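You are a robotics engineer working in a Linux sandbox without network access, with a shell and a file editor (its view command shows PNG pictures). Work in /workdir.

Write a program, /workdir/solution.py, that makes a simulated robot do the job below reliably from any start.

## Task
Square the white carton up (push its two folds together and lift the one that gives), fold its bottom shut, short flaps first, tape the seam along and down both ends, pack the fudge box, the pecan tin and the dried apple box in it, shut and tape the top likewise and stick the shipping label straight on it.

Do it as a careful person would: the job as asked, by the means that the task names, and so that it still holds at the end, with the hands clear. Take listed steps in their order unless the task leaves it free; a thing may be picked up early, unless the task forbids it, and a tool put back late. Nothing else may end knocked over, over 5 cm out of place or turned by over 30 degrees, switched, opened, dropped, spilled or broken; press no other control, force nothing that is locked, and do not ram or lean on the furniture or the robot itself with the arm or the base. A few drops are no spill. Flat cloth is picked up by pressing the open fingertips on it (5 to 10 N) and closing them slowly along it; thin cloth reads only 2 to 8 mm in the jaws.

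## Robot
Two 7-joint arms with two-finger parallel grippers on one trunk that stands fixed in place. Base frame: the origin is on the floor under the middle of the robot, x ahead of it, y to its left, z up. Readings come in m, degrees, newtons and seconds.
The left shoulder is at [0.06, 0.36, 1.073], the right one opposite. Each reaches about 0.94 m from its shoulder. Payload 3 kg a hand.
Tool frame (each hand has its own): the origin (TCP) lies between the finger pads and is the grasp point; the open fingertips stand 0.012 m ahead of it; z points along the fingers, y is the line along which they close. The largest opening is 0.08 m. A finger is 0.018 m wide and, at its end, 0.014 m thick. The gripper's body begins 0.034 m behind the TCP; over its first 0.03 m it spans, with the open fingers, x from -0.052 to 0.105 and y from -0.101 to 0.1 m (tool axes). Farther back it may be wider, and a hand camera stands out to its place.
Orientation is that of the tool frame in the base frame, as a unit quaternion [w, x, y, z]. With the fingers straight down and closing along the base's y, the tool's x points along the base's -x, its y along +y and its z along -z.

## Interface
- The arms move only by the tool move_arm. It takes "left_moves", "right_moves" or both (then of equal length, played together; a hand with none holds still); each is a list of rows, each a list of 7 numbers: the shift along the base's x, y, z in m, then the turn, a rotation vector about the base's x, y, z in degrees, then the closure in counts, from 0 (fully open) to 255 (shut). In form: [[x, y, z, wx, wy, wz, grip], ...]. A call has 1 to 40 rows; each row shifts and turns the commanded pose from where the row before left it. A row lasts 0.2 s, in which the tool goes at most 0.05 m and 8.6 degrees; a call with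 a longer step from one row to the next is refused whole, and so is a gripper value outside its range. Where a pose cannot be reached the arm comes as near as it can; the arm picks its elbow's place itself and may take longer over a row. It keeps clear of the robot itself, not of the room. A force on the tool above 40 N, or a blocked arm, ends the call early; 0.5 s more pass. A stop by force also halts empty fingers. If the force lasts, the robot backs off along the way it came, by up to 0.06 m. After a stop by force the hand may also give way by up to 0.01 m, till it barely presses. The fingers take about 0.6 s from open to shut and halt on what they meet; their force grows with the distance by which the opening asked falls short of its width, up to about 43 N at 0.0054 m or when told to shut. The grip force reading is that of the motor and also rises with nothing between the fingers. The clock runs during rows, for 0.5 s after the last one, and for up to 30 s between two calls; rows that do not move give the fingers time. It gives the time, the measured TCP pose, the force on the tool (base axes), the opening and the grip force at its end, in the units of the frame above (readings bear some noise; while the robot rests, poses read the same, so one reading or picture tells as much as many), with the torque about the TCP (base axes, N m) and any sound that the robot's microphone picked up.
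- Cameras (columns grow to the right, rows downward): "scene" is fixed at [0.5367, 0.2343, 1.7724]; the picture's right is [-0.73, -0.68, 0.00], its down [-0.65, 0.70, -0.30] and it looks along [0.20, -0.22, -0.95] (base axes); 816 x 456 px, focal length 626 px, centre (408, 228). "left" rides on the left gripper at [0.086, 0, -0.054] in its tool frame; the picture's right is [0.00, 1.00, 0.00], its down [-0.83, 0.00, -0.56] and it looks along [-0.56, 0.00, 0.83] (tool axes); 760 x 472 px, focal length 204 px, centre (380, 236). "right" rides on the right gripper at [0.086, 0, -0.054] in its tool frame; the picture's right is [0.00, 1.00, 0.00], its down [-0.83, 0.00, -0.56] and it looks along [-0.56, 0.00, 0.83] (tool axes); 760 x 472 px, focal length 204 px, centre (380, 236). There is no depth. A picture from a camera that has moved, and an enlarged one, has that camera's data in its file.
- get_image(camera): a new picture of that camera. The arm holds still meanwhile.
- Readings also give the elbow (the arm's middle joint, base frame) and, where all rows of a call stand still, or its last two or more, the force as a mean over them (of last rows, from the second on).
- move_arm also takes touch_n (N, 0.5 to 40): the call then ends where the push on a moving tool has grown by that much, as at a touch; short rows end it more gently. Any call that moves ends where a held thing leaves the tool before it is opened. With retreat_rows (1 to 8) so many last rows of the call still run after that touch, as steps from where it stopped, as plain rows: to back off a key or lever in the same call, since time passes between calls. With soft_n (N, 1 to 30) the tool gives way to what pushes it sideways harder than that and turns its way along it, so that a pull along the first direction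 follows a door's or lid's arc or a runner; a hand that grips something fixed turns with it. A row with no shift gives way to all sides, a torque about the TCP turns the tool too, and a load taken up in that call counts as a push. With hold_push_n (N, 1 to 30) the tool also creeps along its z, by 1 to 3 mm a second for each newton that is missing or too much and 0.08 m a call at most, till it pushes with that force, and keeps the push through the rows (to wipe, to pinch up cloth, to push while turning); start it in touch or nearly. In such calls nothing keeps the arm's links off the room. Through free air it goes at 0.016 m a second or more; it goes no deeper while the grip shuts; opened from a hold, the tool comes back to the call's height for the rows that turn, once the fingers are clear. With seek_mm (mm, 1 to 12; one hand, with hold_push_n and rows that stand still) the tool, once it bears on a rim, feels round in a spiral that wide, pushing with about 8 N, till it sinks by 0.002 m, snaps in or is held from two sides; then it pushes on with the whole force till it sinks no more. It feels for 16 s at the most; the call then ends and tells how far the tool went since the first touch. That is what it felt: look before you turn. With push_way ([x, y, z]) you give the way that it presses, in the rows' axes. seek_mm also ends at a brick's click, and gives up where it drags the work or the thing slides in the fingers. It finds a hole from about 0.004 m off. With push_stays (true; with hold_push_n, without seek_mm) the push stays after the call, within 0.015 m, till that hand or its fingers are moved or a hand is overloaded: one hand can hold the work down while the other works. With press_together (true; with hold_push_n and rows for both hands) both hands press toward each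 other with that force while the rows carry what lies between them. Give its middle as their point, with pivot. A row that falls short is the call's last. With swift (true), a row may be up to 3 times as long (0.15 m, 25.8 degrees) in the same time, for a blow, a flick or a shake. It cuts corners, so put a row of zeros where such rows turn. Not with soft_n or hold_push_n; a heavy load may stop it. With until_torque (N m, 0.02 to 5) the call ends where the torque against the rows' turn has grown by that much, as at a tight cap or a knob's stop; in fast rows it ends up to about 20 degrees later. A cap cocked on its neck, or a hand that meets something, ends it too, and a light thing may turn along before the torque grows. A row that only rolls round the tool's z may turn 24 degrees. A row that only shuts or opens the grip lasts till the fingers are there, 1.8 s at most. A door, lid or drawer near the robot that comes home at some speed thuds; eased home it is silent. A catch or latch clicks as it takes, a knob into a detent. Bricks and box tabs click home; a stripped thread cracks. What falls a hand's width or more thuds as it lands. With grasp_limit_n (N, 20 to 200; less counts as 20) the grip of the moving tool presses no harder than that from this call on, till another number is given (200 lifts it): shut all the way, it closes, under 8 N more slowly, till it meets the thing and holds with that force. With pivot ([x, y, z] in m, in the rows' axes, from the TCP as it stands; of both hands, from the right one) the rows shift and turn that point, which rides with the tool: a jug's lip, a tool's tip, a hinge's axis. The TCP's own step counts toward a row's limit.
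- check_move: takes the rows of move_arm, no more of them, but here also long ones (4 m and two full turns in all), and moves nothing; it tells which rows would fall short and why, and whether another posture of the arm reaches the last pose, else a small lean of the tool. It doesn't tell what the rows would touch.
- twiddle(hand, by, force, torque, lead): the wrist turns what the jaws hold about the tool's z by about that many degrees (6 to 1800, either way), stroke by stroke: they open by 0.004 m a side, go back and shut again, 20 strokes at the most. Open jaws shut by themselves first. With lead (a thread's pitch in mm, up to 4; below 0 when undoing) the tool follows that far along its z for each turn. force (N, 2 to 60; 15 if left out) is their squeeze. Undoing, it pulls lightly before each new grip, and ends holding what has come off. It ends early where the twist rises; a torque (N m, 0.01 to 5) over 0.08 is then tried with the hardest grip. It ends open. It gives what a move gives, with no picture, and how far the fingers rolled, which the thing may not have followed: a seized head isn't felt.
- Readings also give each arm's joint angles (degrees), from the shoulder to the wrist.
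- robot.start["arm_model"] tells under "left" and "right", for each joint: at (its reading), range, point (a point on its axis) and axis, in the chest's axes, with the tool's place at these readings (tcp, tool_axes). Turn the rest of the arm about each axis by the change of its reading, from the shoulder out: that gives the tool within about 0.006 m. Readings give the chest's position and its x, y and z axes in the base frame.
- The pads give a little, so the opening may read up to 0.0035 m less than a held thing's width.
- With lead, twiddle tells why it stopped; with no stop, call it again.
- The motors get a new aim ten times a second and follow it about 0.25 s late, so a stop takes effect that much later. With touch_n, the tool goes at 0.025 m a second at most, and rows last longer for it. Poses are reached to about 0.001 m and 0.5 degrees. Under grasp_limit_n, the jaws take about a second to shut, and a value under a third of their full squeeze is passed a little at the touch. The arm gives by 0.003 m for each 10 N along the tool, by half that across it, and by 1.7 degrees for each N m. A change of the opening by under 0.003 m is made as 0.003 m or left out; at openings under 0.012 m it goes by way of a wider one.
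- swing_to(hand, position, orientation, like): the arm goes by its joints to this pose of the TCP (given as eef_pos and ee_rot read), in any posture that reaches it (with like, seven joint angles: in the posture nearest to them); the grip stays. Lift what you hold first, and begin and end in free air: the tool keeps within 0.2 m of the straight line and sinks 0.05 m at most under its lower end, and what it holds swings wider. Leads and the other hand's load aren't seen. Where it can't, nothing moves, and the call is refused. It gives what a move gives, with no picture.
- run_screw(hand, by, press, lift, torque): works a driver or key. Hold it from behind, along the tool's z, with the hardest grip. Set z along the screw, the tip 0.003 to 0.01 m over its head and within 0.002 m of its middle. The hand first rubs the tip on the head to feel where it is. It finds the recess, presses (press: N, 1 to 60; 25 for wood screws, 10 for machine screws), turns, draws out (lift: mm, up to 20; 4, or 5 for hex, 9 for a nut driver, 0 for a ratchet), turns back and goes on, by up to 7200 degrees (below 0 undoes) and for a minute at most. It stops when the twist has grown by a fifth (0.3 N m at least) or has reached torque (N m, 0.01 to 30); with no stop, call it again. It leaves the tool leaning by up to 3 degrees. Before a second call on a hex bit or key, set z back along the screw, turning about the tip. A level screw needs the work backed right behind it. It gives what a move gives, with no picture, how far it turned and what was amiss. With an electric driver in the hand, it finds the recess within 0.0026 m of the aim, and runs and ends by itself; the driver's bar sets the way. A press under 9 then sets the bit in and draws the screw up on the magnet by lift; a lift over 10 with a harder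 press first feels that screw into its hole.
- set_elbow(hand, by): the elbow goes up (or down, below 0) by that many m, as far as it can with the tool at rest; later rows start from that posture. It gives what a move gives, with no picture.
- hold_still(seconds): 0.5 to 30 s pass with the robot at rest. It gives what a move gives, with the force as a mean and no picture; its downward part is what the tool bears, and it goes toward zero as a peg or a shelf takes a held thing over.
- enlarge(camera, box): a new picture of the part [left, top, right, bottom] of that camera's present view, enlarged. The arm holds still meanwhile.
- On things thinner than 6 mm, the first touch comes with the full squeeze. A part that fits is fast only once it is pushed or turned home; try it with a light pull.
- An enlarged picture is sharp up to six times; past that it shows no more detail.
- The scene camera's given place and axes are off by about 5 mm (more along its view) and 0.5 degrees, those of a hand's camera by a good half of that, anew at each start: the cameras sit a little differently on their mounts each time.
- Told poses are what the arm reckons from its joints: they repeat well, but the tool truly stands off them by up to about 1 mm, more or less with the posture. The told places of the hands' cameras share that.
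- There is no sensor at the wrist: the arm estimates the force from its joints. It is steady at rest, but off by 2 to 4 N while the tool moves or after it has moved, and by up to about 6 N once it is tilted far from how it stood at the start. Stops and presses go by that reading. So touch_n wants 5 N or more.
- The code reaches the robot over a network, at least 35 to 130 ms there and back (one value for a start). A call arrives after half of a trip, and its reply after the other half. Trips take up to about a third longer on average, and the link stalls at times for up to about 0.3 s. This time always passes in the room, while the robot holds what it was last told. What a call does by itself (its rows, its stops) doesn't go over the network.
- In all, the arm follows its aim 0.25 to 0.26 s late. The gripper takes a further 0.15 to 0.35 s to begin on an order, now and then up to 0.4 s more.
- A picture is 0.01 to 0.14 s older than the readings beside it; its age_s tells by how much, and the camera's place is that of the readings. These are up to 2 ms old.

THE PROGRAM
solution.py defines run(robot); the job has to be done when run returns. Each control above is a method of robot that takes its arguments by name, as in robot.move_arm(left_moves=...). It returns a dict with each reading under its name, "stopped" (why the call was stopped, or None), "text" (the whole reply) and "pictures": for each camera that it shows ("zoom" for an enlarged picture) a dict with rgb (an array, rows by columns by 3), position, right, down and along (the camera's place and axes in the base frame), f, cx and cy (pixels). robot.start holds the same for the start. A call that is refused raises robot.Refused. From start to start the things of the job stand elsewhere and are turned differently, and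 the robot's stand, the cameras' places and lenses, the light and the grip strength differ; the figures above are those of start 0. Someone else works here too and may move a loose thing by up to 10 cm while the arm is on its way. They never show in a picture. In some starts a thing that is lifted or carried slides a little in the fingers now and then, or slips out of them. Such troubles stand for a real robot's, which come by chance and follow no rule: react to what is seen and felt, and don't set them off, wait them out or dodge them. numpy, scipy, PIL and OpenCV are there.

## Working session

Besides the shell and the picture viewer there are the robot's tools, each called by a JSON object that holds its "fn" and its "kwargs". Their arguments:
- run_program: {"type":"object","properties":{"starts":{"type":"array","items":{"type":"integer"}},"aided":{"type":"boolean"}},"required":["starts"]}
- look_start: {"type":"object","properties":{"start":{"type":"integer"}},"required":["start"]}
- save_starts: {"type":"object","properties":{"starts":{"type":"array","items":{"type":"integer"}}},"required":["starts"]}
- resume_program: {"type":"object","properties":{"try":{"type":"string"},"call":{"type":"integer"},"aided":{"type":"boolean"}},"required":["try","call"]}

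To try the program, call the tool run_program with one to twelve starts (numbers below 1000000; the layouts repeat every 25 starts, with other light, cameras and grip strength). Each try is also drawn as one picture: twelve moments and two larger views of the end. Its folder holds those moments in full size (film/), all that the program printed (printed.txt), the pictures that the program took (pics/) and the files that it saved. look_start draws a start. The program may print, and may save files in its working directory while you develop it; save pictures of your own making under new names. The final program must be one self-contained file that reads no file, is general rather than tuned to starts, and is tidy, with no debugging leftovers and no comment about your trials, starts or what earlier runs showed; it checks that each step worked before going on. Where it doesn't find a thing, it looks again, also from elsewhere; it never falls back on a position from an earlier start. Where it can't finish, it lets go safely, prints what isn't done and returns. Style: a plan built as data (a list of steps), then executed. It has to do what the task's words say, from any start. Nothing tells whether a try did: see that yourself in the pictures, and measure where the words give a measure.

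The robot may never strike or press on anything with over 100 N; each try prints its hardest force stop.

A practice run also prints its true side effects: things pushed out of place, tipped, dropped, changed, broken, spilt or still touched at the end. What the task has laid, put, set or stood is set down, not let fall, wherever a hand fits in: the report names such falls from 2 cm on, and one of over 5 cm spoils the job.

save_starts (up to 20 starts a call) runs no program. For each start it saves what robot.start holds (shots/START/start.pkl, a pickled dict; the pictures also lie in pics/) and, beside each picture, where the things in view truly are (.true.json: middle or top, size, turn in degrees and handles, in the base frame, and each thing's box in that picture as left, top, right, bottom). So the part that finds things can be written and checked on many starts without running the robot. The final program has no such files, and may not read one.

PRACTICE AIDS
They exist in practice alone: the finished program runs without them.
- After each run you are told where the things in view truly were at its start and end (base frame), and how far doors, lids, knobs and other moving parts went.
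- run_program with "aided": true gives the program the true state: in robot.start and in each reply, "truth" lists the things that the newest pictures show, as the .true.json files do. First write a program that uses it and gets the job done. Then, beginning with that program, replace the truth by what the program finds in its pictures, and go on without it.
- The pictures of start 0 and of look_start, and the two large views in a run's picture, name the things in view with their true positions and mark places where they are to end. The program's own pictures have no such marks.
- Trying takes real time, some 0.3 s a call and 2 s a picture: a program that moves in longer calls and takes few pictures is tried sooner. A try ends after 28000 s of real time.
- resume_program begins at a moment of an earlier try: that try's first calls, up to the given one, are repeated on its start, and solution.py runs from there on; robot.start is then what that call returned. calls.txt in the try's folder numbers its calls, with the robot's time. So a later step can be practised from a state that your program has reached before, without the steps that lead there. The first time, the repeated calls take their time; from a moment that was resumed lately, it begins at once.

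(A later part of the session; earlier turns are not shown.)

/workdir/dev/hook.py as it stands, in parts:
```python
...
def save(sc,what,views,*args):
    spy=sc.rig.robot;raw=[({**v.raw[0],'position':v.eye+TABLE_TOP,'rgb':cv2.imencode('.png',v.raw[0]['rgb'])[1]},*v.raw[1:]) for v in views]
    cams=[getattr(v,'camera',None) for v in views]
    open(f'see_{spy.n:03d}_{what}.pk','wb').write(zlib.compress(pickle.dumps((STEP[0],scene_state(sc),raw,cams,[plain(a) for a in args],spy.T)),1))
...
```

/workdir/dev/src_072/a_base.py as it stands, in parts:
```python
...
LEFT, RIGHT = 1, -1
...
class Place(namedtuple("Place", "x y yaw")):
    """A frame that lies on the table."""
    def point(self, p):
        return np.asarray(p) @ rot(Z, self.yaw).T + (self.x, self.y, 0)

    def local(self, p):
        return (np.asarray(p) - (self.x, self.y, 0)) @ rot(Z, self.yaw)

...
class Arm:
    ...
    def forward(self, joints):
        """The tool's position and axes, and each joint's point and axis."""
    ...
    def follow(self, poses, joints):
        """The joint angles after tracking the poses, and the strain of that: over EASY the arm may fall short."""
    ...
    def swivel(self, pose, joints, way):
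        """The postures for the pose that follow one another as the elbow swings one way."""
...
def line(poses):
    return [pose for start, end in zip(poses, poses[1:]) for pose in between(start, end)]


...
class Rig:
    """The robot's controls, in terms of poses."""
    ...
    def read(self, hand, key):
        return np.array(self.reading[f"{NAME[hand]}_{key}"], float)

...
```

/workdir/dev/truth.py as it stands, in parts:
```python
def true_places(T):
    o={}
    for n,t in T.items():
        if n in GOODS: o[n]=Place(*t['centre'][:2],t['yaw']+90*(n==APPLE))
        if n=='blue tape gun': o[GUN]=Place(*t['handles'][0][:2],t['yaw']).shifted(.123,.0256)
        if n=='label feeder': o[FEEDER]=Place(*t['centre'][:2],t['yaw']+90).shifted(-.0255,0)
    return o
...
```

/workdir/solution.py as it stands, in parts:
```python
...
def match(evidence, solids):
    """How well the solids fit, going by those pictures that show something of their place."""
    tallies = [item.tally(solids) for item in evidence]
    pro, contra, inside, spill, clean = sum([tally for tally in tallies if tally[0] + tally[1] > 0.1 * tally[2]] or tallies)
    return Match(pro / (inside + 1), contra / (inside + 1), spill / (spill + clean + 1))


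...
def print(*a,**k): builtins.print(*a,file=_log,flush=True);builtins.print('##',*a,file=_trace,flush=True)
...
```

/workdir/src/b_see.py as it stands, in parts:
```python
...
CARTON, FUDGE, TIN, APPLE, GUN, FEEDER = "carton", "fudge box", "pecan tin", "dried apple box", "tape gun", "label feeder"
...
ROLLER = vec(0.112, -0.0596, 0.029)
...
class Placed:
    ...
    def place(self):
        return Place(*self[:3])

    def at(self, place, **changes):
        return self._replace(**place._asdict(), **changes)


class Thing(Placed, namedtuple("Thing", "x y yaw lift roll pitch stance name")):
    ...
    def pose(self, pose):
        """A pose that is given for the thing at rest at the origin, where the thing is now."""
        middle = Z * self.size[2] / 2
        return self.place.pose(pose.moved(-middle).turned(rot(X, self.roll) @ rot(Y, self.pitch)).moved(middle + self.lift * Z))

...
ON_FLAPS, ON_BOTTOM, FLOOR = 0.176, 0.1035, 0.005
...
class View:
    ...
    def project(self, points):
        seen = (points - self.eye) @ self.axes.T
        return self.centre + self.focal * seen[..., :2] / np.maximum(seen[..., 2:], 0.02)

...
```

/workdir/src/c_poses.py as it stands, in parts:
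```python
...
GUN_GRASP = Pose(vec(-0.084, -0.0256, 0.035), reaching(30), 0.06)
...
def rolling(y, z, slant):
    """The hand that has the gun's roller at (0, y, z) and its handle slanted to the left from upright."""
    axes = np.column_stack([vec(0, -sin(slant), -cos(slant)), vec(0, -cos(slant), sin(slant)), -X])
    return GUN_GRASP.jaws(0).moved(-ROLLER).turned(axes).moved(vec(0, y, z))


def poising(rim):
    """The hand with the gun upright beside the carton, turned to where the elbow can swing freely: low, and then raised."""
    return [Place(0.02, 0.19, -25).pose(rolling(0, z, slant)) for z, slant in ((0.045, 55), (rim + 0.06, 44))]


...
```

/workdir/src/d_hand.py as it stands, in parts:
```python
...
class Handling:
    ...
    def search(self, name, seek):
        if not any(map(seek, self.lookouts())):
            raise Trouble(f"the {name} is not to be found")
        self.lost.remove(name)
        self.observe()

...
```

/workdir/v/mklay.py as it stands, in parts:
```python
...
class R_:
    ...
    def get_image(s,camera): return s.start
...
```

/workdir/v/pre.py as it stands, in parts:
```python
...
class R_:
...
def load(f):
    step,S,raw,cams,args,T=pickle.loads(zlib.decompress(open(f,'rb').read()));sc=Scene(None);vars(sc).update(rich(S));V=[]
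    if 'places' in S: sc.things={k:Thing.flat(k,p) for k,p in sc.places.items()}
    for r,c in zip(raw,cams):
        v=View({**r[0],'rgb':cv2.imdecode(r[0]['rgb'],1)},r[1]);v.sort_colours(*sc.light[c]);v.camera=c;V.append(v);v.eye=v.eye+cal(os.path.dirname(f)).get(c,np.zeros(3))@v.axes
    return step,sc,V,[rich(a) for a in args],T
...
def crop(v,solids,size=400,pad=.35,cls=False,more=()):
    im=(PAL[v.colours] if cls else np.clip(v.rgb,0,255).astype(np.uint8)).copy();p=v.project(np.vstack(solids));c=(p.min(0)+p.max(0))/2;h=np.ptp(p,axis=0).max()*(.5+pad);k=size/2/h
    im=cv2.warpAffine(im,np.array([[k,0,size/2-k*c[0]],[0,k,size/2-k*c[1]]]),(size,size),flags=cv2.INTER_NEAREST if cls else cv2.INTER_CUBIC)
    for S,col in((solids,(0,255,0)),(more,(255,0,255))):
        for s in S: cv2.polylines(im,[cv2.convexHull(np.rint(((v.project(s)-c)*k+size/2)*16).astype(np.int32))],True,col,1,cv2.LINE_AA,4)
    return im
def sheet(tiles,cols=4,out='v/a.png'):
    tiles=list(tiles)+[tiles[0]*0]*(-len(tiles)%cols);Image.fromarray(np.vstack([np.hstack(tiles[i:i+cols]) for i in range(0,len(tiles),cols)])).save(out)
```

```bash
cd /workdir && grep -h "see.*tape gun" runs/073_start159/log.txt runs/073_start162/log.txt | awk '{printf "%s ",$2}'; echo; ./tr.sh 73_162 317 360 200 | grep -v feel | sed 's/q\[[^]]*\]//g'; ./tr.sh 73_159 318 324 200 | sed 's/q\[[^]]*\]//g'; grep -n "0.002, level\|-0.00[0-9], level" dev/src_066/e_job.py dev/final_0*.py | head
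```

```text
3 8 94 161 326 381 443 509 tape 84 150 325 384 438 511 
317 643s hold_shut<tape_half |r p[652 -17 187] w80.0 F[-0 -1 3]  
318 646s hold_shut<tape_half |r p[651 -16 133] w50.3 F[-1 -2 11]  
##     carton 319 [ 0.663  0.074 -6.312] [93 78 78 91 90] [0.58 0.01 0.  ]
320 648s hold_shut<tape_half |r p[650 -15 130] w30.4 F[-0 -1 11]  
321 649s hold_shut<tape_half |r p[650 -14 119] w30.0 F[-1 -1 14]  
322 651s hold_shut<tape_half |r p[651 -14 119] w30.0 F[-1 -1 26]  
##     carton 323 [ 0.661  0.074 -7.062] [93 88 90 90 90] [0.55 0.01 0.  ]
324 654s travel<approach |l p[868 431 144] w79.6 F[0 0 2]  |r p[651 -14 119] w30.0 F[-0 -1 26]  
##     see 325 tape gun [-1 -2 -1]  
326 658s approach<tape_half |l p[861 441 65] w59.7 F[-0 -0 1]  |r p[651 -14 119] w30.0 F[0 -1 26]  
328 660s take<tape_half |l p[869 432 34] w59.7 F[0 -2 2]  |r p[651 -14 119] w30.0 F[0 -1 27]  
329 662s take<tape_half |l p[869 432 34] w21.8 F[1 -1 3]  |r p[651 -14 119] w30.0 F[0 -1 26]  
330 664s take<tape_half |l p[870 432 52] w21.8 F[2 1 -2]  |r p[651 -14 119] w30.0 F[0 -1 27]  
331 668s carry<roll_tape |l p[774 383 184] w21.8 F[-0 -1 -2]  |r p[651 -14 119] w30.0 F[-1 -1 26]  
332 669s roll_tape<tape_half |l p[771 376 219] w21.8 F[1 -1 -1]  |r p[651 -14 119] w30.0 F[-0 -1 27]  
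333 672s sw roll_tape<tape_half |l p[759 357 328] w21.8 F[1 -0 -2]  |r p[651 -14 119] w30.0 F[-0 -1 26]  
334 673s roll_tape<tape_half |l p[759 358 328] w21.8 F[1 -0 -2]  |r p[651 -14 119] w30.0 F[-0 -1 26]  
335 675s roll_tape<tape_half |l p[670 193 283] w21.8 F[-1 -3 -2]  |r p[651 -14 119] w30.0 F[-0 -1 26]  
345 691s roll_tape<tape_half |l p[684 307 263] w21.8 F[-1 -2 5]  |r p[651 -14 119] w30.0 F[-0 -1 25]  
346 694s roll_tape<tape_half |r p[644 -60 90] w70.2 F[-1 -7 4]  
347 699s roll_tape<tape_half |l p[683 365 216] w21.8 F[1 -2 -2]  
348 701s roll_tape<tape_half |l p[686 395 164] w21.8 F[1 0 -0]  
357 713s roll_tape<tape_half |l p[684 382 120] w21.8 F[1 6 -0]  |r p[644 -59 64] w70.2 F[-0 -5 3]  
358 717s roll_tape<tape_half |l p[676 261 249] w22.2 F[0 5 -1]  |r p[644 -58 78] w70.2 F[-1 -5 1]  
359 719s roll_tape<tape_half |l p[681 306 248] w22.2 F[-1 -1 -2]  |r p[640 -78 78] w70.2 F[0 1 3]  
360 720s roll_tape<tape_half |l p[688 368 254] w22.2 F[-0 -2 -3]  |r p[640 -84 163] w70.2 F[0 -1 1]  

318 667s hold_shut<tape_half |l p[715 388 299] w79.8 F[-7 2 -5]  |r p[657 46 187] w80.0 F[0 -1 2]  
319 670s hold_shut<tape_half |l p[715 388 299] w79.8 F[-6 2 -5]  |r p[658 47 132] w50.2 F[1 1 9]  
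##     carton 320 [ 0.658  0.138 -0.375] [92 77 78 92 91] [0.59 0.01 0.  ]
321 672s hold_shut<tape_half |l p[715 388 299] w79.8 F[-6 2 -5]  |r p[657 48 130] w30.4 F[1 0 8]  
322 674s hold_shut<tape_half |l p[715 388 299] w79.8 F[-6 2 -5]  |r p[657 49 119] w30.2 F[0 1 11]  
323 674s hold_shut<tape_half |l p[714 388 299] w79.8 F[-6 2 -5]  |r p[658 50 119] w30.2 F[0 0 24]  
##     carton 324 [ 0.658  0.138 -0.375] [92 85 90 90 90] [0.57 0.01 0.  ]

dev/final_070.py:1891:        y = ys[self.feel(place, [at(y, -0.002, level) for y in ys], Y, 5.5)] - 0.0025
```

```bash
cd /workdir && cat > v/t.py <<'E'
exec(open('v/pre.py').read())
tiles=[]
for s,ns in((159,(161,326,381,443)),(162,(150,325,384,438))):
    for n in ns:
        step,sc,V,args,T=load(f'runs/073_start{s}/see_{n:03d}_tape.pk');v=V[0];P=true_places(T)[GUN]
        p=v.project(P.point([(0.1,-.04,.03)]))[0].astype(int)
        tiles.append(cv2.resize(np.clip(v.rgb[p[1]-130:p[1]+130,p[0]-130:p[0]+130]*1.3,0,255).astype(np.uint8),(380,380),interpolation=cv2.INTER_CUBIC))
for s,n in((159,324),(159,378),(162,323),(162,381)):
    step,sc,V,args,T=load(f'runs/073_start{s}/see_{n:03d}_carton.pk');v=V[0]
    p=v.project(sc.carton.place.point([(0,0,.1)]))[0].astype(int)
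    tiles.append(cv2.resize(np.clip(v.rgb[p[1]-150:p[1]+150,p[0]-150:p[0]+150]*1.2,0,255).astype(np.uint8),(380,380),interpolation=cv2.INTER_CUBIC))
sheet(tiles,4)
E
python3 - < v/t.py; R="073" python3 - < v/passes.py | grep "  [68] see" | cut -c1-105
```

```text
73_151  6 see  [-0 -1 -1 z 35 top n 8 z 339 dF 9 6 w 21.9 | wall n 10 dF 6 -1 -> 7 1 w 21.9 22.1 q -40 16
73_151  8 see  [-1 -0 0  z 34 top n 8 z 339 dF 9 7 w 21.9 | wall n  9 dF 5 3 -> 8 0 w 21.9 22.1 q -40 17 
73_152  6 see  [-0 1 1   z 35 top n 9 z 337 dF 8 8 w 22.1 | wall n 10 dF 8 2 -> 10 0 w 22.1 22.4 q -70 19
73_152  8 see  [0 -0 -0  z 35 top n 8 z 340 dF 7 8 w 22.1 | wall n  8 dF 6 1 -> 9 2 w 22.1 22.4 q -66 22 
73_153  6 see  [-2 1 0   z 35 top n 8 z 340 dF 8 7 w 21.8 | wall n  8 dF 7 2 -> 9 2 w 22.1 22.3 q -20 12 
73_153  8 see  [-1 -0 0  z 36 top n 8 z 339 dF 8 5 w 21.8 | wall n  8 dF 6 1 -> 7 2 w 22.1 22.1 q -68 17 
73_154  6 see  [-2 0 -0  z 35 top n 7 z 340 dF 6 5 w 22.0 | wall n  8 dF 6 -1 -> 5 -1 w 22.7 22.9 q 46 33
73_154  8 see  [-2 -0 -1 z 35 top n 8 z 339 dF 6 5 w 22.0 | wall n  8 dF 8 2 -> 6 2 w 22.8 22.8 q 6 18 -2
73_155  6 see  [-0 -1 -0 z 36 top n 8 z 339 dF 8 6 w 21.9 | wall n  8 dF 7 0 -> 7 0 w 21.9 22.1 q -1 14 -
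73_155  8 see  [-1 -1 -0 z 35 top n 8 z 339 dF 7 4 w 21.9 | wall n  9 dF 7 -2 -> 9 0 w 21.9 22.1 q 36 26 
73_156  6 see  [-2 -1 -0 z 35 top n 8 z 338 dF 7 5 w 22.0 | wall n  6 dF 7 2 -> 8 2 w 22.0 22.0 q -69 17 
73_156  8 see  [-2 -1 -0 z 35 top n 8 z 338 dF 9 6 w 22.0 | wall n  7 dF 5 1 -> 8 2 w 22.0 22.2 q -68 15 
73_157  6 see  [-0 -2 -0 z 35 top n 8 z 339 dF 7 4 w 22.0 | wall n  7 dF 6 0 -> 9 2 w 22.0 22.3 q -60 16 
73_157  8 see  [-1 -1 -0 z 35 top n 8 z 339 dF 7 6 w 22.0 | wall n  7 dF 7 2 -> 8 3 w 22.0 22.3 q -47 14 
73_158  6 see  [-1 1 0   z 34 top n 8 z 338 dF 7 5 w 22.0 | wall n  7 dF 7 1 -> 8 0 w 22.0 22.0 q -68 19 
73_158  8 see  [-1 1 0   z 36 top n 9 z 337 dF 7 6 w 22.0 | wall n  8 dF 6 0 -> 7 -1 w 22.0 22.0 q -61 19
73_159  6 see  [-2 -1 0  z 34 top n 8 z 339 dF 7 5 w 22.0 | wall n  7 dF 7 1 -> 10 2 w 22.0 22.0 q -67 18
73_159  8 see  [-2 -1 -0 z 36 top n 7 z 341 dF 7 4 w 22.0 | wall n  8 dF 6 1 -> 8 1 w 22.0 22.0 q -58 21 
73_160  6 see  [-1 1 0   z 35 top n 8 z 339 dF 7 8 w 21.8 | wall n  8 dF 7 2 -> 9 1 w 22.1 22.1 q -130 -2
73_160  8 see  [-1 -0 -0 z 35 top n 8 z 339 dF 7 8 w 21.8 | wall n  6 dF 7 1 -> 7 2 w 22.1 22.1 q -67 15 
73_161  6 see  [-2 -1 -0 z 35 top n 6 z 342 dF 5 5 w 22.0 | wall n  7 dF 7 -1 -> 7 2 w 22.0 22.5 q 45 30 
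73_161  8 see  [-1 -1 -1 z 35 top n 8 z 339 dF 7 6 w 22.0 | wall n  7 dF 7 1 -> 8 2 w 22.0 22.5 q 15 18 -
73_162  6 see  [-1 -2 -1 z 35 top n 8 z 339 dF 8 9 w 21.8 | wall n  7 dF 5 1 -> 8 2 w 21.8 22.2 q -23 17 
73_162  8 see  [-2 -1 -1 z 35 top n 8 z 339 dF 8 7 w 21.8 | wall n  7 dF 6 2 -> 6 2 w 21.8 22.2 q -23 18 
```

View /workdir/v/a.png

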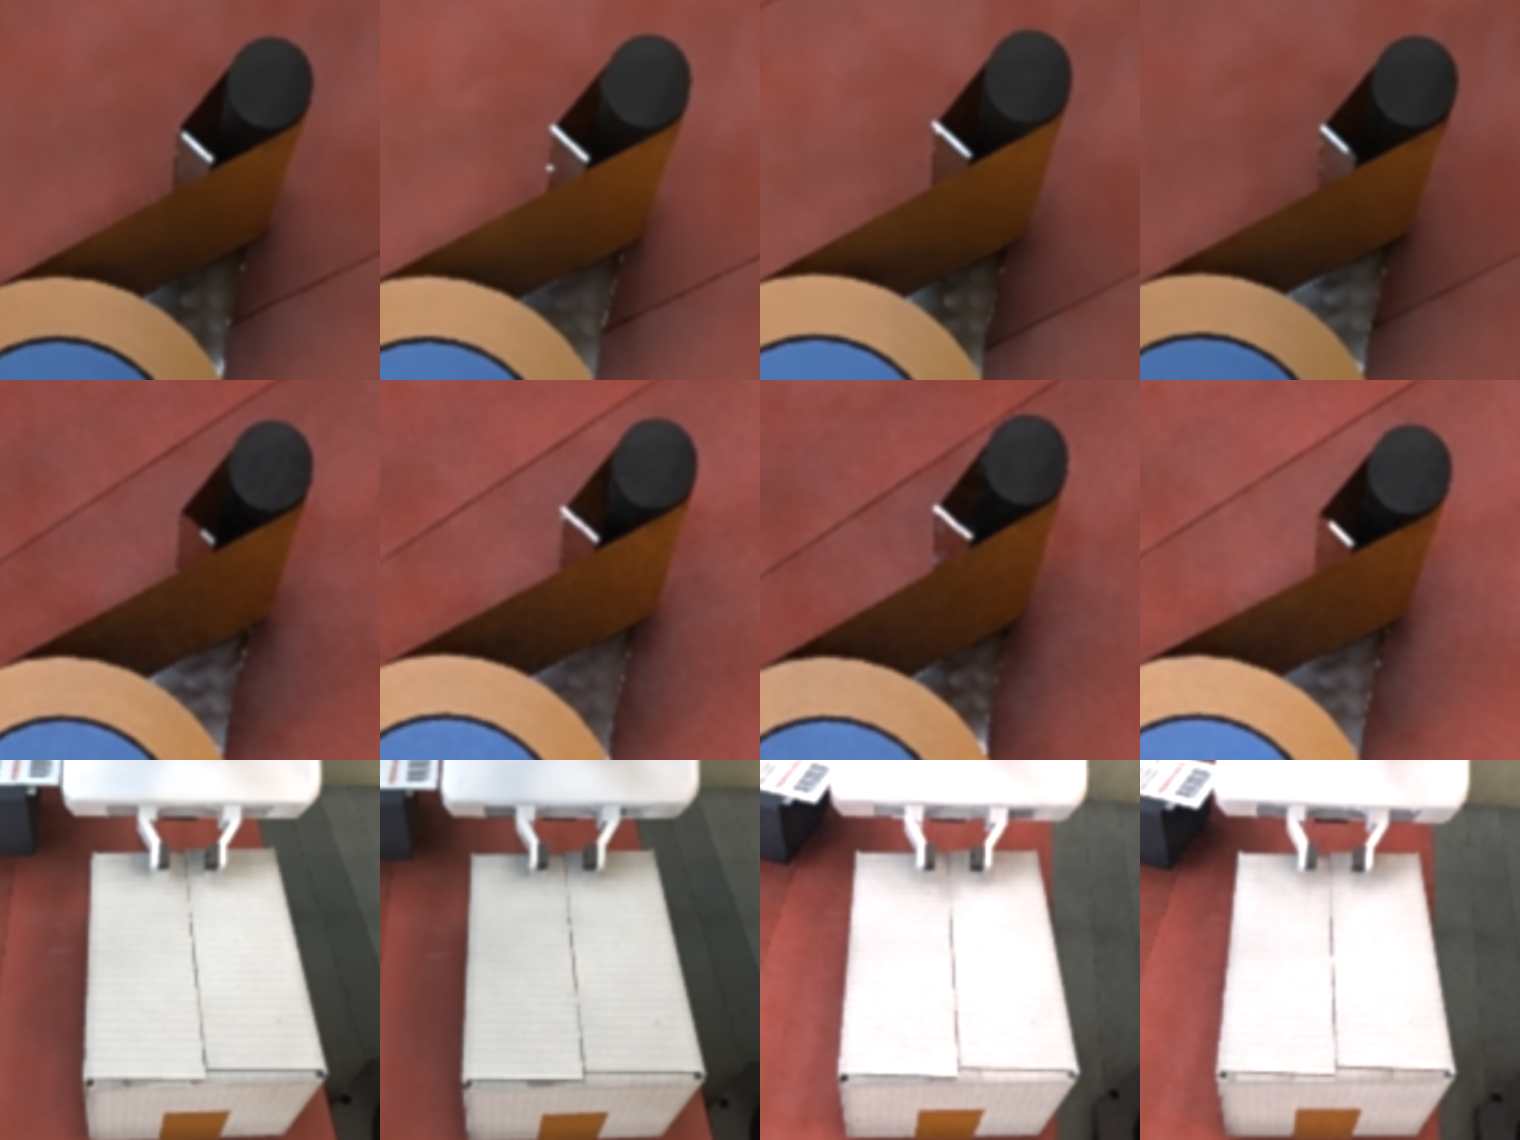

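```bash
cd /workdir && TOP=1 R="061 062 063 064 065 066 067 068" python3 - < v/passes.py > v/p.txt; cut -c1-2 v/p.txt | uniq -c; grep TROUBLE v/p.txt | cut -c1-100; diff <(sed -n '/def hold_shut/,/def return_gun/p' dev/src_069/e_job.py) <(sed -n '/def hold_shut/,/def return_gun/p' src/e_job.py); diff <(sed -n '/def hold_shut/,/def return_gun/p' dev/src_066/e_job.py) <(sed -n '/def hold_shut/,/def return_gun/p' dev/src_069/e_job.py); ls runs/073_start159 runs/073_start159/film | grep -v "^see\|^ck" | tr '\n' ' '; ./tr.sh 73_159 333 336 250
```

```text
      5 61
      1 63
40c40,43
<         self.carry(place.pose(poising(rim)), [place.pose(pose) for pose in course])
---
>         low, raised = poising(rim)
>         self.carry(place.pose(low))
>         rig.fly(place, {LEFT: [raised]}, {LEFT: course}, direct=True)
>         self.check_held()
17,18c17,18
<         """Step the left hand through the poses till the push on it has grown by the force; give that pose's index."""
<         rig, direction, pushes = self.rig, rot(Z, place.yaw) @ direction, []
---
>         """Step the gun through the poses till the push on it has grown by the force or pries the jaws; give that pose's index."""
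>         rig, direction, pushes, shut = self.rig, rot(Z, place.yaw) @ direction, [], self.rig.opening(LEFT)
22c22
<             if pushes[-1] > np.mean(sorted(pushes)[:2]) + force:
---
>             if pushes[-1] > np.mean(sorted(pushes)[:2]) + force or rig.opening(LEFT) > shut + 0.0006:
35,36c35,39
<         course = [at(0.1, 0.05, 40), at(-0.008, 0.05, 38), at(-0.008, 0.028, 38), at(0.106, 0.012, 50),
<                   at(0.125, -0.045, 65), at(0.13, -0.045, 28), at(0.21, -0.03, 35)]
---
>         # The more level the gun, the harder it can press on the wall without turning in the jaws.
>         chart = self.scene.heights(but=[GUN, CARTON])
>         level = next((slant for slant in (82, 74) if clears(place.pose(at(0.125, -0.045, slant)), chart, 0.008)), 66)
>         course = [at(0.1, 0.05, 48), at(-0.008, 0.05, 50), at(-0.008, 0.028, 50), at(0.106, 0.012, 50),
>                   at(0.125, -0.045, level), at(0.13, -0.045, 28), at(0.21, -0.03, 35)]
40,41c43,44
<         z = heights[self.feel(place, [at(-0.008, z, 38) for z in heights], Z, 6)]
<         rig.move(place, {LEFT: [at(0.07, z, 38), at(0.106, z - 0.001, 50)]}, 0.006, 4)
---
>         z = heights[self.feel(place, [at(-0.008, z, 50) for z in heights], Z, 6)]
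>         rig.move(place, {LEFT: [at(0.106, z - 0.0005, 50)]}, 0.006)
45,49c48,54
<         ys = sweep(END + 0.015, END - 0.013, 0.002)
<         y = ys[self.feel(place, [at(y, -0.003, 65) for y in ys], Y, 5.5)] - 0.002
<         rig.move(place, {LEFT: [at(y, -0.045, 65)], RIGHT: [backing(carton, -0.04)]}, 0.005)
<         rig.move(place, {LEFT: [at(y + max(0, 0.02 * sin(47 - slant)), -0.045, slant) for slant in (50, 42, 35, 28)],
<                          RIGHT: [backing(carton, z) for z in (-0.036, -0.03, -0.025)]}, 0.01, 3)
---
>         ys = sweep(END + 0.018, END - 0.014, 0.002)
>         rig.move(place, {LEFT: [at(ys[0], -0.002, slant) for slant in sweep(65, level, 6)[1:]]}, 0.012)
>         y = ys[self.feel(place, [at(y, -0.002, level) for y in ys], Y, 5.5)] - 0.0025
>         rig.move(place, {LEFT: [at(y, -0.045, level)], RIGHT: [backing(carton, -0.04)]}, 0.005)
>         slants = sweep(level, 28, 7)[1:]
>         rig.move(place, {LEFT: [at(y + max(0, 0.02 * sin(47 - slant)), -0.045, slant) for slant in slants],
>                          RIGHT: [backing(carton, np.interp(slant, (35, 55), (-0.025, -0.04))) for slant in slants]}, 0.013, 3.6)
runs/073_start159: calls.txt film film.png log.txt pics printed.txt rows.pkl solution.py trace.txt  runs/073_start159/film: 00_0s.png 01_48s.png 02_84s.png 03_123s.png 04_180s.png 05_257s.png 06_364s.png 07_509s.png 08_699s.png 09_820s.png 10_957s.png 11_1067s.png 333 693s roll_tape<tape_half |l p[729 455 220] w22.0 F[-4 3 -9] q[-80 65 74 115 30 22 -54] |r p[658 50 119] w30.2 F[1 0 22] q[-0 48 34 98 59 31 59] 
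334 696s sw roll_tape<tape_half |l p[722 432 329] w22.0 F[-5 2 -11] q[-24 14 7 114 86 56 -74] |r p[658 49 119] w30.2 F[0 -0 23] q[-0 48 34 98 59 31 59] 
335 697s roll_tape<tape_half |l p[722 432 328] w22.0 F[-4 2 -11] q[-24 14 7 114 86 56 -74] |r p[658 49 119] w30.2 F[0 -0 23] q[-0 48 34 98 59 31 59] 
336 699s roll_tape<tape_half |l p[653 259 284] w22.0 F[-3 1 -8] q[-10 4 19 132 148 30 -104] |r p[658 49 118] w30.2 F[1 1 24] q[-0 48 34 98 59 31 59] 
Traceback (most recent call last):
  File "<stdin>", line 14, in <module>
  File "<stdin>", line 9, in <lambda>
AttributeError: 'NoneType' object has no attribute 'groups'
```

```bash
cd /workdir && sed -n 334,340p runs/073_start159/calls.txt | cut -c1-120; cat > dev/replay.py <<'E'
# python3 dev/replay.py run start first last [pics]  -> solution.py replays calls first+1..last with zooms
import sys,pickle,re
r,s,a,b=map(int,sys.argv[1:5]);pics=eval(sys.argv[5]);d=f'runs/{r:03d}_start{s}'
S,rows=pickle.load(open(d+'/rows.pkl','rb'));ns=[int(l.split()[0]) for l in open(d+'/trace.txt') if re.match(r'\d+ \d+s ',l)]
assert len(ns)==len(rows)
calls=[(n,name,k) for n,(name,k,_,_) in zip(ns,rows) if a<n<=b]
open('solution.py','w').write(f'''
import numpy as np
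CALLS={calls!r}
def zoom(robot,pic,p,half=.2):
    d=np.array(p)-pic['position'];z=d@pic['along'];u,v=pic['cx']+pic['f']*(d@pic['right'])/z,pic['cy']+pic['f']*(d@pic['down'])/z;w=pic['f']*half/z;h=w*pic['cy']/pic['cx']
    robot.enlarge(camera='scene',box=[int(u-w),int(v-h),int(u+w),int(v+h)]);robot.get_image(camera='right')
def run(robot):
    pic=robot.get_image(camera='scene')['pictures']['scene']
    for n,name,k in CALLS:
        r=getattr(robot,name)(**k);print(n,np.round(r['left_eef_pos'],4),np.round(r['left_force']),np.round(r['right_force']),r['left_gripper_width'])
        if n in {pics!r}: zoom(robot,pic,{eval(sys.argv[6])!r})
''')
E
python3 dev/replay.py 73 159 336 354 "(343,344,345,346,347,353)" "(0.658,0.138,0.84)"
```

```text
334 696.3 s swing_to
335 697.1 s move_arm
336 699.4 s move_arm
337 700.9 s move_arm
338 702.1 s move_arm
339 703.4 s move_arm
340 704.6 s move_arm
```

{"fn": "resume_program", "kwargs": {"try": "073_start159", "call": 336}}

```text
start 159: the program ran to its end; ended at 735 s after 31 calls; force stops 0; side effects: gift carton left is still touched; gift gun is still touched; picture: runs/074_start159/film.png
truly, at the start (base frame, m): fudge box middle [0.588, -0.221, 0.758], turned -84.0 degrees; white carton inside top [0.715, 0.224, 0.818], turned -105.0 degrees; pecan tin middle [0.805, -0.27, 0.771], turned 52.0 degrees; dried apple box middle [0.698, -0.265, 0.76], turned -170.0 degrees; shipping label middle [0.834, -0.15, 0.815], turned -89.0 degrees; white carton back bottom flap middle [0.634, 0.09, 0.751], turned to 0.0 degrees (shut 90.0, open 0.0); white carton front bottom flap middle [0.672, 0.235, 0.742], turned to 0.0 degrees (shut 90.0, open 0.0); white carton left bottom flap middle [0.685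, 0.268, 0.748], turned to 0.0 degrees (shut 90.0, open 0.0); white carton right bottom flap middle [0.629, 0.055, 0.744], turned to -0.0 degrees (shut 90.0, open 0.0); white carton back wall middle [0.72, 0.067, 0.751], turned to 178.0 degrees (shut 90.0, open 0.0); white carton left wall middle [0.767, 0.246, 0.748], turned to 2.0 degrees (shut 90.0, open 0.0); white carton right wall middle [0.711, 0.033, 0.744], turned to 2.0 degrees (shut 90.0, open 0.0); white carton back top flap middle [0.806, 0.045, 0.751], turned to 0.0 degrees (shut 90.0, open 0.0); white carton front top flap middle [0.844, 0.19, 0.742], turned to 0.0 degrees (shut 90.0, open 0.0); white carton left top flap middle [0.849, 0.225, 0.748], turned to 0.0 degrees (shut 90.0, open 0.0)
truly, at the end (base frame, m): white carton middle [0.581, 0.129, 0.792], turned 89.0 degrees; fudge box middle [0.652, 0.083, 0.765], turned 0.0 degrees; white carton inside top [0.658, 0.128, 0.748], turned 89.0 degrees; pecan tin middle [0.649, 0.175, 0.778], turned 112.0 degrees; dried apple box middle [0.648, 0.084, 0.803], turned 90.0 degrees; shipping label middle [0.834, -0.15, 0.815], turned -89.0 degrees; white carton left wall middle [0.657, 0.02, 0.792], turned to 87.4 degrees (shut 90.0, open 0.0); white carton left top flap middle [0.656, 0.058, 0.84], turned to 88.8 degrees (shut 90.0, open 0.0); white carton left bottom flap middle [0.656, 0.058, 0.745], turned to 89.7 degrees (shut 90.0, open 0.0); blue tape gun middle [0.643, 0.389, 0.868], turned -97.0 degrees; white carton front bottom flap middle [0.62, 0.129, 0.742], turned to 90.0 degrees (shut 90.0, open 0.0); white carton front top flap middle [0.612, 0.129, 0.866], turned to 52.8 degrees (shut 90.0, open 0.0); white carton back bottom flap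 middle [0.697, 0.134, 0.742], turned to 90.0 degrees (shut 90.0, open 0.0); white carton back wall middle [0.735, 0.134, 0.792], turned to 92.6 degrees (shut 90.0, open 0.0); white carton back top flap middle [0.705, 0.134, 0.866], turned to 52.8 degrees (shut 90.0, open 0.0); white carton right top flap middle [0.66, 0.205, 0.84], turned to 88.8 degrees (shut 90.0, open 0.0)
truly, parts that move: white carton back bottom flap turns from 90 (shut) to 0 (open) degrees: 0 at the start, -1.8 to 90.3 on the way, 90 at the end; white carton front bottom flap turns from 90 (shut) to 0 (open) degrees: 0 at the start, -2.9 to 90.3 on the way, 90 at the end; white carton left bottom flap turns from 90 (shut) to 0 (open) degrees: 0 at the start, 0 to 110.3 on the way, 89.7 at the end; white carton right bottom flap turns from 90 (shut) to 0 (open) degrees: -0 at the start, -0 to 106.9 on the way, 89.7 at the end; white carton back wall turns from 90 (shut) to 0 (open) degrees: 178 at the start, 84.6 to 178 on the way, 92.6 at the end; white carton left wall turns from 90 (shut) to 0 (open) degrees: 2 at the start, 2 to 95.4 on the way, 87.4 at the end; white carton right wall turns from 90 (shut) to 0 (open) degrees: 2 at the start, 2 to 95.4 on the way, 87.4 at the end; white carton back top flap turns from 90 (shut) to 0 (open) degrees: 0 at the start, -19.9 to 90.3 on the way, 52.8 at the end
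337 [0.6528 0.2583 1.0185] [-2.  0. -8.] [ 1.  1. 23.] 0.022
338 [0.6527 0.2585 1.0171] [-2.  0. -8.] [ 1.  1. 23.] 0.022
339 [0.6526 0.2585 1.0145] [-3.  0. -8.] [ 1.  1. 23.] 0.022
340 [0.6533 0.2588 1.0126] [-2. -0. -8.] [ 1.  1. 23.] 0.022
341 [0.6529 0.259  1.0111] [-2.  0. -6.] [ 1.  1. 23.] 0.022
342 [0.6529 0.2584 1.01  ] [-2.  1. -3.] [ 1.  1. 23.] 0.022
343 [0.6527 0.2584 1.0083] [-3.  1. -2.] [ 1.  1. 23.] 0.022
344 [0.6527 0.3721 1.0076] [-2.  0. -2.] [ 1.  0. 23.] 0.022
345 [0.6527 0.3726 1.0077] [-1.  1. -1.] [-0. -0.  2.] 0.022
346 [0.6465 0.4293 0.9603] [-2.  1. -8.] [ 0. -1.  2.] 0.022
347 [0.6451 0.4591 0.9035] [-1.  1. -9.] [-0. -0.  2.] 0.022
348 [0.6451 0.4592 0.9034] [ -1.   1. -10.] [-0. -0.  2.] 0.022
349 [0.6452 0.4572 0.9027] [-1.  1. -9.] [-0. -0.  2.] 0.022
350 [0.6459 0.4551 0.9033] [ -1.   2. -10.] [-0. -1.  2.] 0.022
351 [0.6454 0.4542 0.9037] [-1.  4. -9.] [-0. -1.  2.] 0.022
352 [0.6455 0.4534 0.9034] [-1.  5. -8.] [-0. -3.  2.] 0.022
353 [0.6453 0.4523 0.9042] [-1.  7. -8.] [-0. -4.  2.] 0.022
354 [0.6453 0.4506 0.8603] [-4.  9. -8.] [ 1. -7.  2.] 0.022
```

```bash
cd /workdir; ls runs/074_start159/pics/*.png | tr '\n' ' '; python3 - <<'E'
import glob
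from PIL import Image
z=sorted(glob.glob('/workdir/runs/074_start159/pics/*zoom*.png'));r=sorted(glob.glob('/workdir/runs/074_start159/pics/*right*.png'))[-6:]
im=Image.new('RGB',(1560,1160))
for i,f in enumerate(z[-6:]): im.paste(Image.open(f).resize((520,290)),(520*(i%3),290*(i//3)))
for i,f in enumerate(r): im.paste(Image.open(f).crop((200,80,560,330)).resize((520,290)),(520*(i%3),580+290*(i//3)))
im.save('/workdir/v/a.png')
E
```

```text
runs/074_start159/pics/386_scene.png runs/074_start159/pics/394_zoom.png runs/074_start159/pics/395_right.png runs/074_start159/pics/397_zoom.png runs/074_start159/pics/398_right.png runs/074_start159/pics/400_zoom.png runs/074_start159/pics/401_right.png runs/074_start159/pics/403_zoom.png runs/074_start159/pics/404_right.png runs/074_start159/pics/406_zoom.png runs/074_start159/pics/407_right.png runs/074_start159/pics/414_zoom.png runs/074_start159/pics/415_right.png 
```

View /workdir/v/a.png

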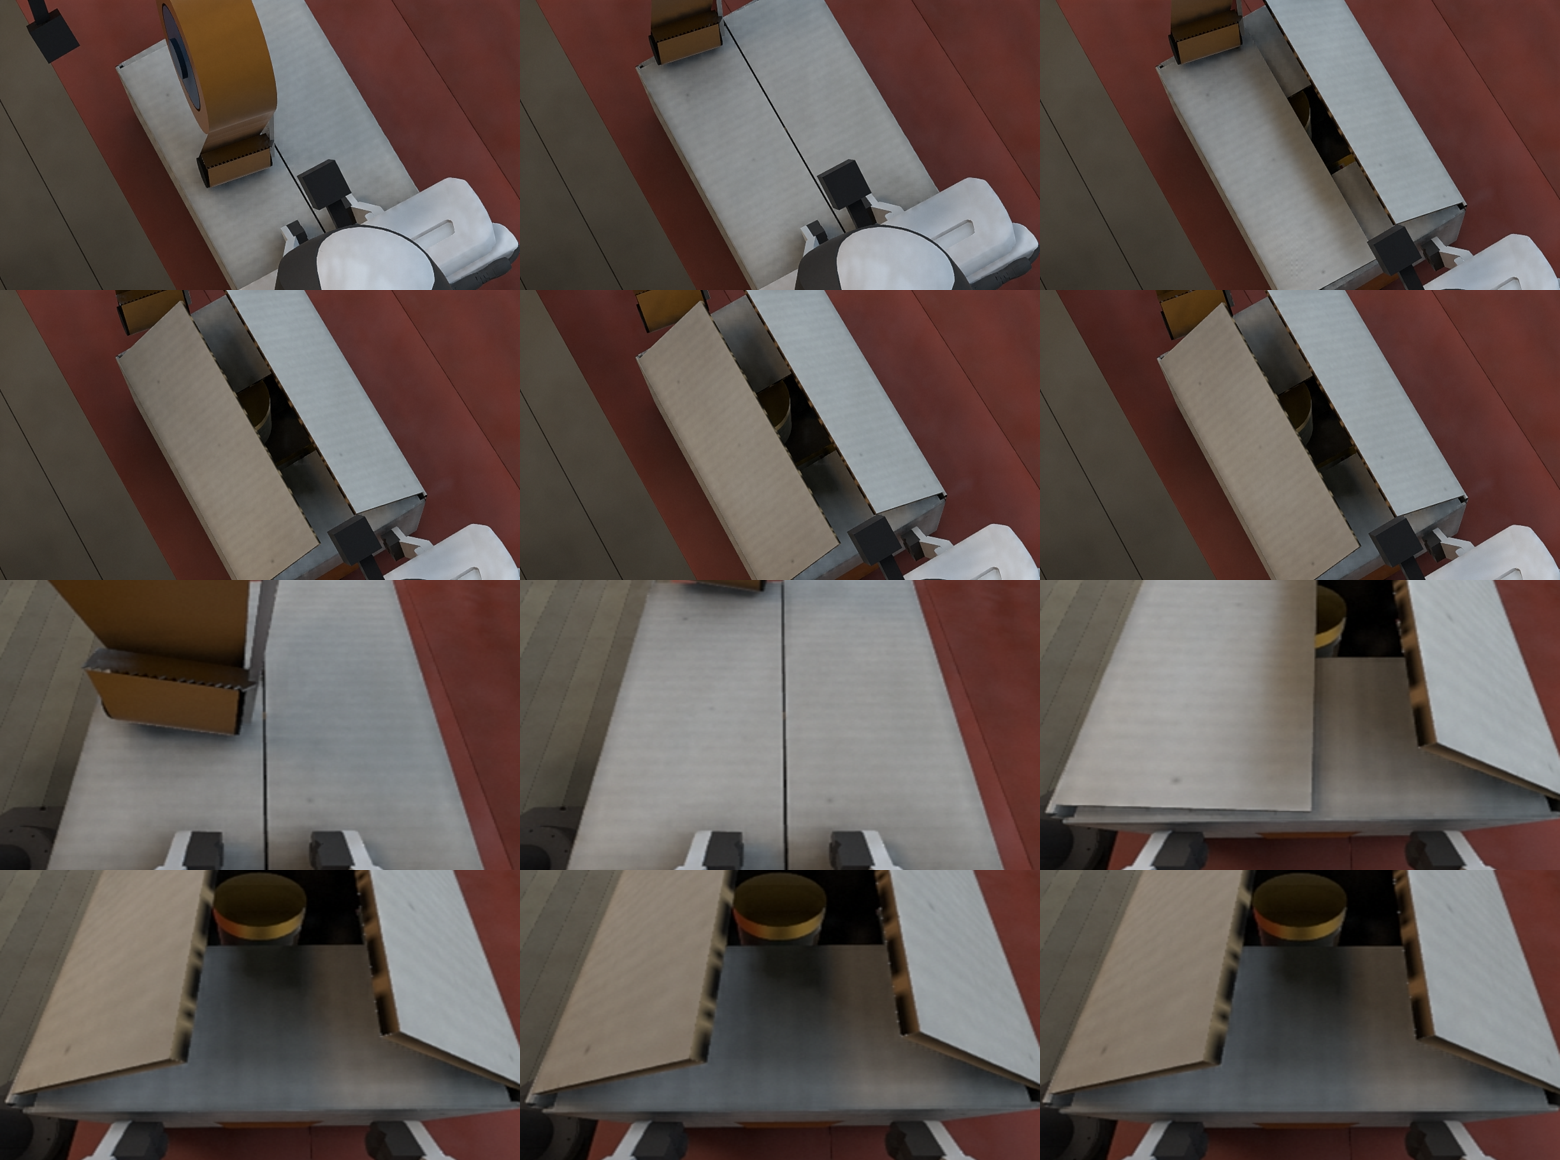

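```bash
cd /workdir && cat > v/t.py <<'E'
exec(open('v/pre.py').read())
import re
for d in sorted(glob.glob('runs/073_*')):
    S,rows=pickle.load(open(d+'/rows.pkl','rb'));r=Rig(R_(S));arm=r.arms[LEFT];k=0;car=None;out=[]
    for l in open(d+'/trace.txt'):
        if re.match(r'## \d+ ',l): step=int(l.split()[1])
        m=re.match(r'##\s+carton \d+ \[(.*?)\]',l)
        if m: car=Place(*map(float,m.group(1).split()))
        if re.match(r'\d+ \d+s ',l):
            name,kw,a,b=rows[k];k+=1
            if name=='swing_to' and 'roll_tape' in l:
                q0,q1=np.array(a['left_joint angles']),np.array(b['left_joint angles']);pts=[]
                for t in np.linspace(0,1,21):
                    p,R,*_=arm.forward(q0+t*(q1-q0));pts.append(car.local(p+R@GUN_GRASP.R.T@(ROLLER-GUN_GRASP.p)))
                pts=np.array(pts)*1000;i=pts[:,1].argmin();out.append(f"{step}:dq{abs(q1-q0).max():.0f} {b['clock']-a['clock']:.1f}s x{pts[:,0].min():.0f}..{pts[:,0].max():.0f} y{pts[i,1]:.0f}@z{pts[i,2]:.0f} zmin{pts[:,2].min():.0f}")
    print(d[-3:],' | '.join(out))
E
python3 - < v/t.py
```

```text
  File "<stdin>", line 15, in <module>
KeyError: 'clock'
```

```bash
cd /workdir && sed -i "s/ {b\['clock'\]-a\['clock'\]:.1f}s//" v/t.py && python3 - < v/t.py
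```

```text
151 18:dq41 x10..23 y184@z137 zmin135
152 6:dq84 x-73..19 y184@z51 zmin41 | 18:dq37 x-0..20 y185@z78 zmin75 | 20:dq22 x14..17 y190@z157 zmin157
153 8:dq65 x-47..21 y185@z61 zmin55 | 18:dq63 x-57..21 y180@z37 zmin30 | 18:dq18 x18..20 y190@z161 zmin160 | 20:dq61 x-44..17 y174@z26 zmin19
154 6:dq53 x12..22 y192@z217 zmin194
155 
156 6:dq96 x-83..23 y188@z48 zmin20 | 8:dq86 x-80..20 y186@z51 zmin24 | 18:dq70 x-84..20 y160@z-7 zmin-21 | 20:dq73 x-113..20 y150@z-23 zmin-41 | 20:dq84 x-127..22 y149@z-30 zmin-48
157 20:dq75 x-36..19 y175@z54 zmin54
158 6:dq80 x-61..22 y185@z68 zmin37 | 18:dq64 x-54..24 y167@z9 zmin-1 | 18:dq61 x13..23 y186@z142 zmin138 | 20:dq44 x12..23 y190@z151 zmin150 | 20:dq55 x-8..23 y177@z109 zmin104
159 6:dq88 x-70..22 y189@z67 zmin30 | 18:dq66 x-76..20 y164@z-2 zmin-15 | 18:dq40 x11..20 y186@z143 zmin142
160 6:dq0 x17..18 y189@z236 zmin235 | 6:dq74 x18..19 y190@z239 zmin235 | 8:dq0 x16..17 y190@z235 zmin234 | 8:dq6 x17..18 y189@z236 zmin235 | 18:dq60 x12..21 y187@z143 zmin137 | 20:dq39 x15..19 y189@z152 zmin150
161 6:dq58 x13..20 y189@z225 zmin202 | 18:dq40 x16..21 y188@z152 zmin150 | 18:dq39 x16..21 y191@z154 zmin148 | 20:dq43 x13..21 y190@z150 zmin141
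162 18:dq62 x-60..22 y162@z7 zmin-3
```

```bash
cd /workdir && cat > v/t.py <<'E'
exec(open('v/pre.py').read())
import re
for d in sorted(glob.glob('runs/073_*')):
    S,rows=pickle.load(open(d+'/rows.pkl','rb'));r=Rig(R_(S));arm=r.arms[LEFT];k=0;car=None;out=[]
    for l in open(d+'/trace.txt'):
        if re.match(r'## \d+ ',l): step=int(l.split()[1])
        m=re.match(r'##\s+carton \d+ \[(.*?)\]',l)
        if m: car=Place(*map(float,m.group(1).split()))
        if re.match(r'\d+ \d+s ',l):
            name,kw,a,b=rows[k];k+=1
            if re.search(r'carry:\d+<roll_tape',l) and 'stopped' not in l:
                rim=ON_FLAPS if step<10 else ON_BOTTOM;at=lambda y,z,s:car.pose(rolling(y,rim+z,s))
                course=[at(0.1, 0.05, 48), at(-0.008, 0.05, 50), at(-0.008, 0.028, 50), at(0.106, 0.012, 50),at(0.125, -0.045, 82), at(0.13, -0.045, 28), at(0.21, -0.03, 35)]
                low,up=map(car.pose,poising(rim));q,s0=arm.follow(line([low,up]),np.array(b['left_joint angles']))
                path=line([up,*course]);res=[(arm.follow(path,q)[1],0)]
                for way in(1,-1):
                    P=arm.swivel(up,q,way);res+=[(arm.follow(path,P[c-1])[1],way*c) for c in range(2,len(P)+1,2)]
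                best=min(res,key=lambda x:x[0]+.2*abs(x[1]));out.append(f'{step}: up {s0:.1f} course {res[0][0]:.0f}->{best[0]:.1f} n{best[1]}')
    print(d[-3:],' | '.join(out))
E
python3 - < v/t.py
```

```text
151 6: up 0.0 course 0->0.4 n0 | 8: up 0.0 course 0->0.0 n0 | 18: up 0.0 course 1->0.3 n-4 | 20: up 0.0 course 0->0.0 n0
152 6: up 0.0 course 28->0.6 n-6 | 8: up 0.0 course 0->0.0 n0 | 18: up 0.0 course 40->0.0 n-2 | 20: up 0.0 course 2->0.0 n-2
153 6: up 0.0 course 0->0.0 n0 | 8: up 0.0 course 51->0.0 n-8 | 18: up 0.0 course 189->0.8 n6 | 20: up 0.0 course 1->0.2 n-2 | 20: up 0.0 course 69->1.0 n-2
154 6: up 0.0 course 2->0.1 n-4 | 8: up 0.0 course 0->0.2 n0 | 18: up 0.0 course 0->0.0 n0 | 20: up 0.0 course 0->0.0 n0 | 20: up 0.0 course 0->0.0 n0
155 6: up 0.0 course 2->0.0 n-6 | 8: up 10.0 course 1->0.0 n-4 | 8: up 0.0 course 1->0.0 n-2 | 18: up 0.0 course 0->0.2 n0 | 20: up 0.0 course 0->0.0 n0
156 6: up 0.0 course 72->0.2 n10 | 8: up 0.0 course 86->0.0 n10 | 18: up 0.0 course 83->1.0 n-6 | 20: up 0.0 course 71->0.3 n-8 | 20: up 0.0 course 73->1.0 n-6
157 6: up 0.0 course 0->0.0 n0 | 8: up 0.0 course 0->0.0 n0 | 18: up 0.0 course 0->0.0 n0 | 20: up 0.0 course 32->0.0 n-6
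158 6: up 0.0 course 87->0.0 n8 | 8: up 0.0 course 1->1.1 n0 | 18: up 0.0 course 86->1.4 n-6 | 20: up 0.0 course 62->0.4 n-8
159 6: up 0.0 course 130->0.3 n8 | 8: up 0.0 course 0->0.0 n0 | 18: up 0.0 course 78->0.8 n-8 | 18: up 0.0 course 1->0.9 n0 | 20: up 0.0 course 0->0.3 n0
160 6: up 0.0 course 6->1.3 n8 | 8: up 0.0 course 3->0.8 n-8 | 18: up 0.0 course 14->2.2 n-6 | 20: up 0.0 course 2->1.7 n0
161 6: up 0.0 course 2->0.5 n-6 | 8: up 0.0 course 1->0.0 n-4 | 18: up 0.0 course 1->1.0 n-2 | 18: up 0.0 course 1->1.2 n0 | 20: up 0.0 course 1->1.1 n0
162 6: up 0.0 course 1->1.2 n0 | 8: up 0.0 course 0->0.5 n0 | 18: up 0.0 course 57->0.2 n-8 | 18: up 0.0 course 0->0.0 n0 | 18: up 0.0 course 0->0.0 n0 | 20: up 0.0 course 0->0.0 n0
```

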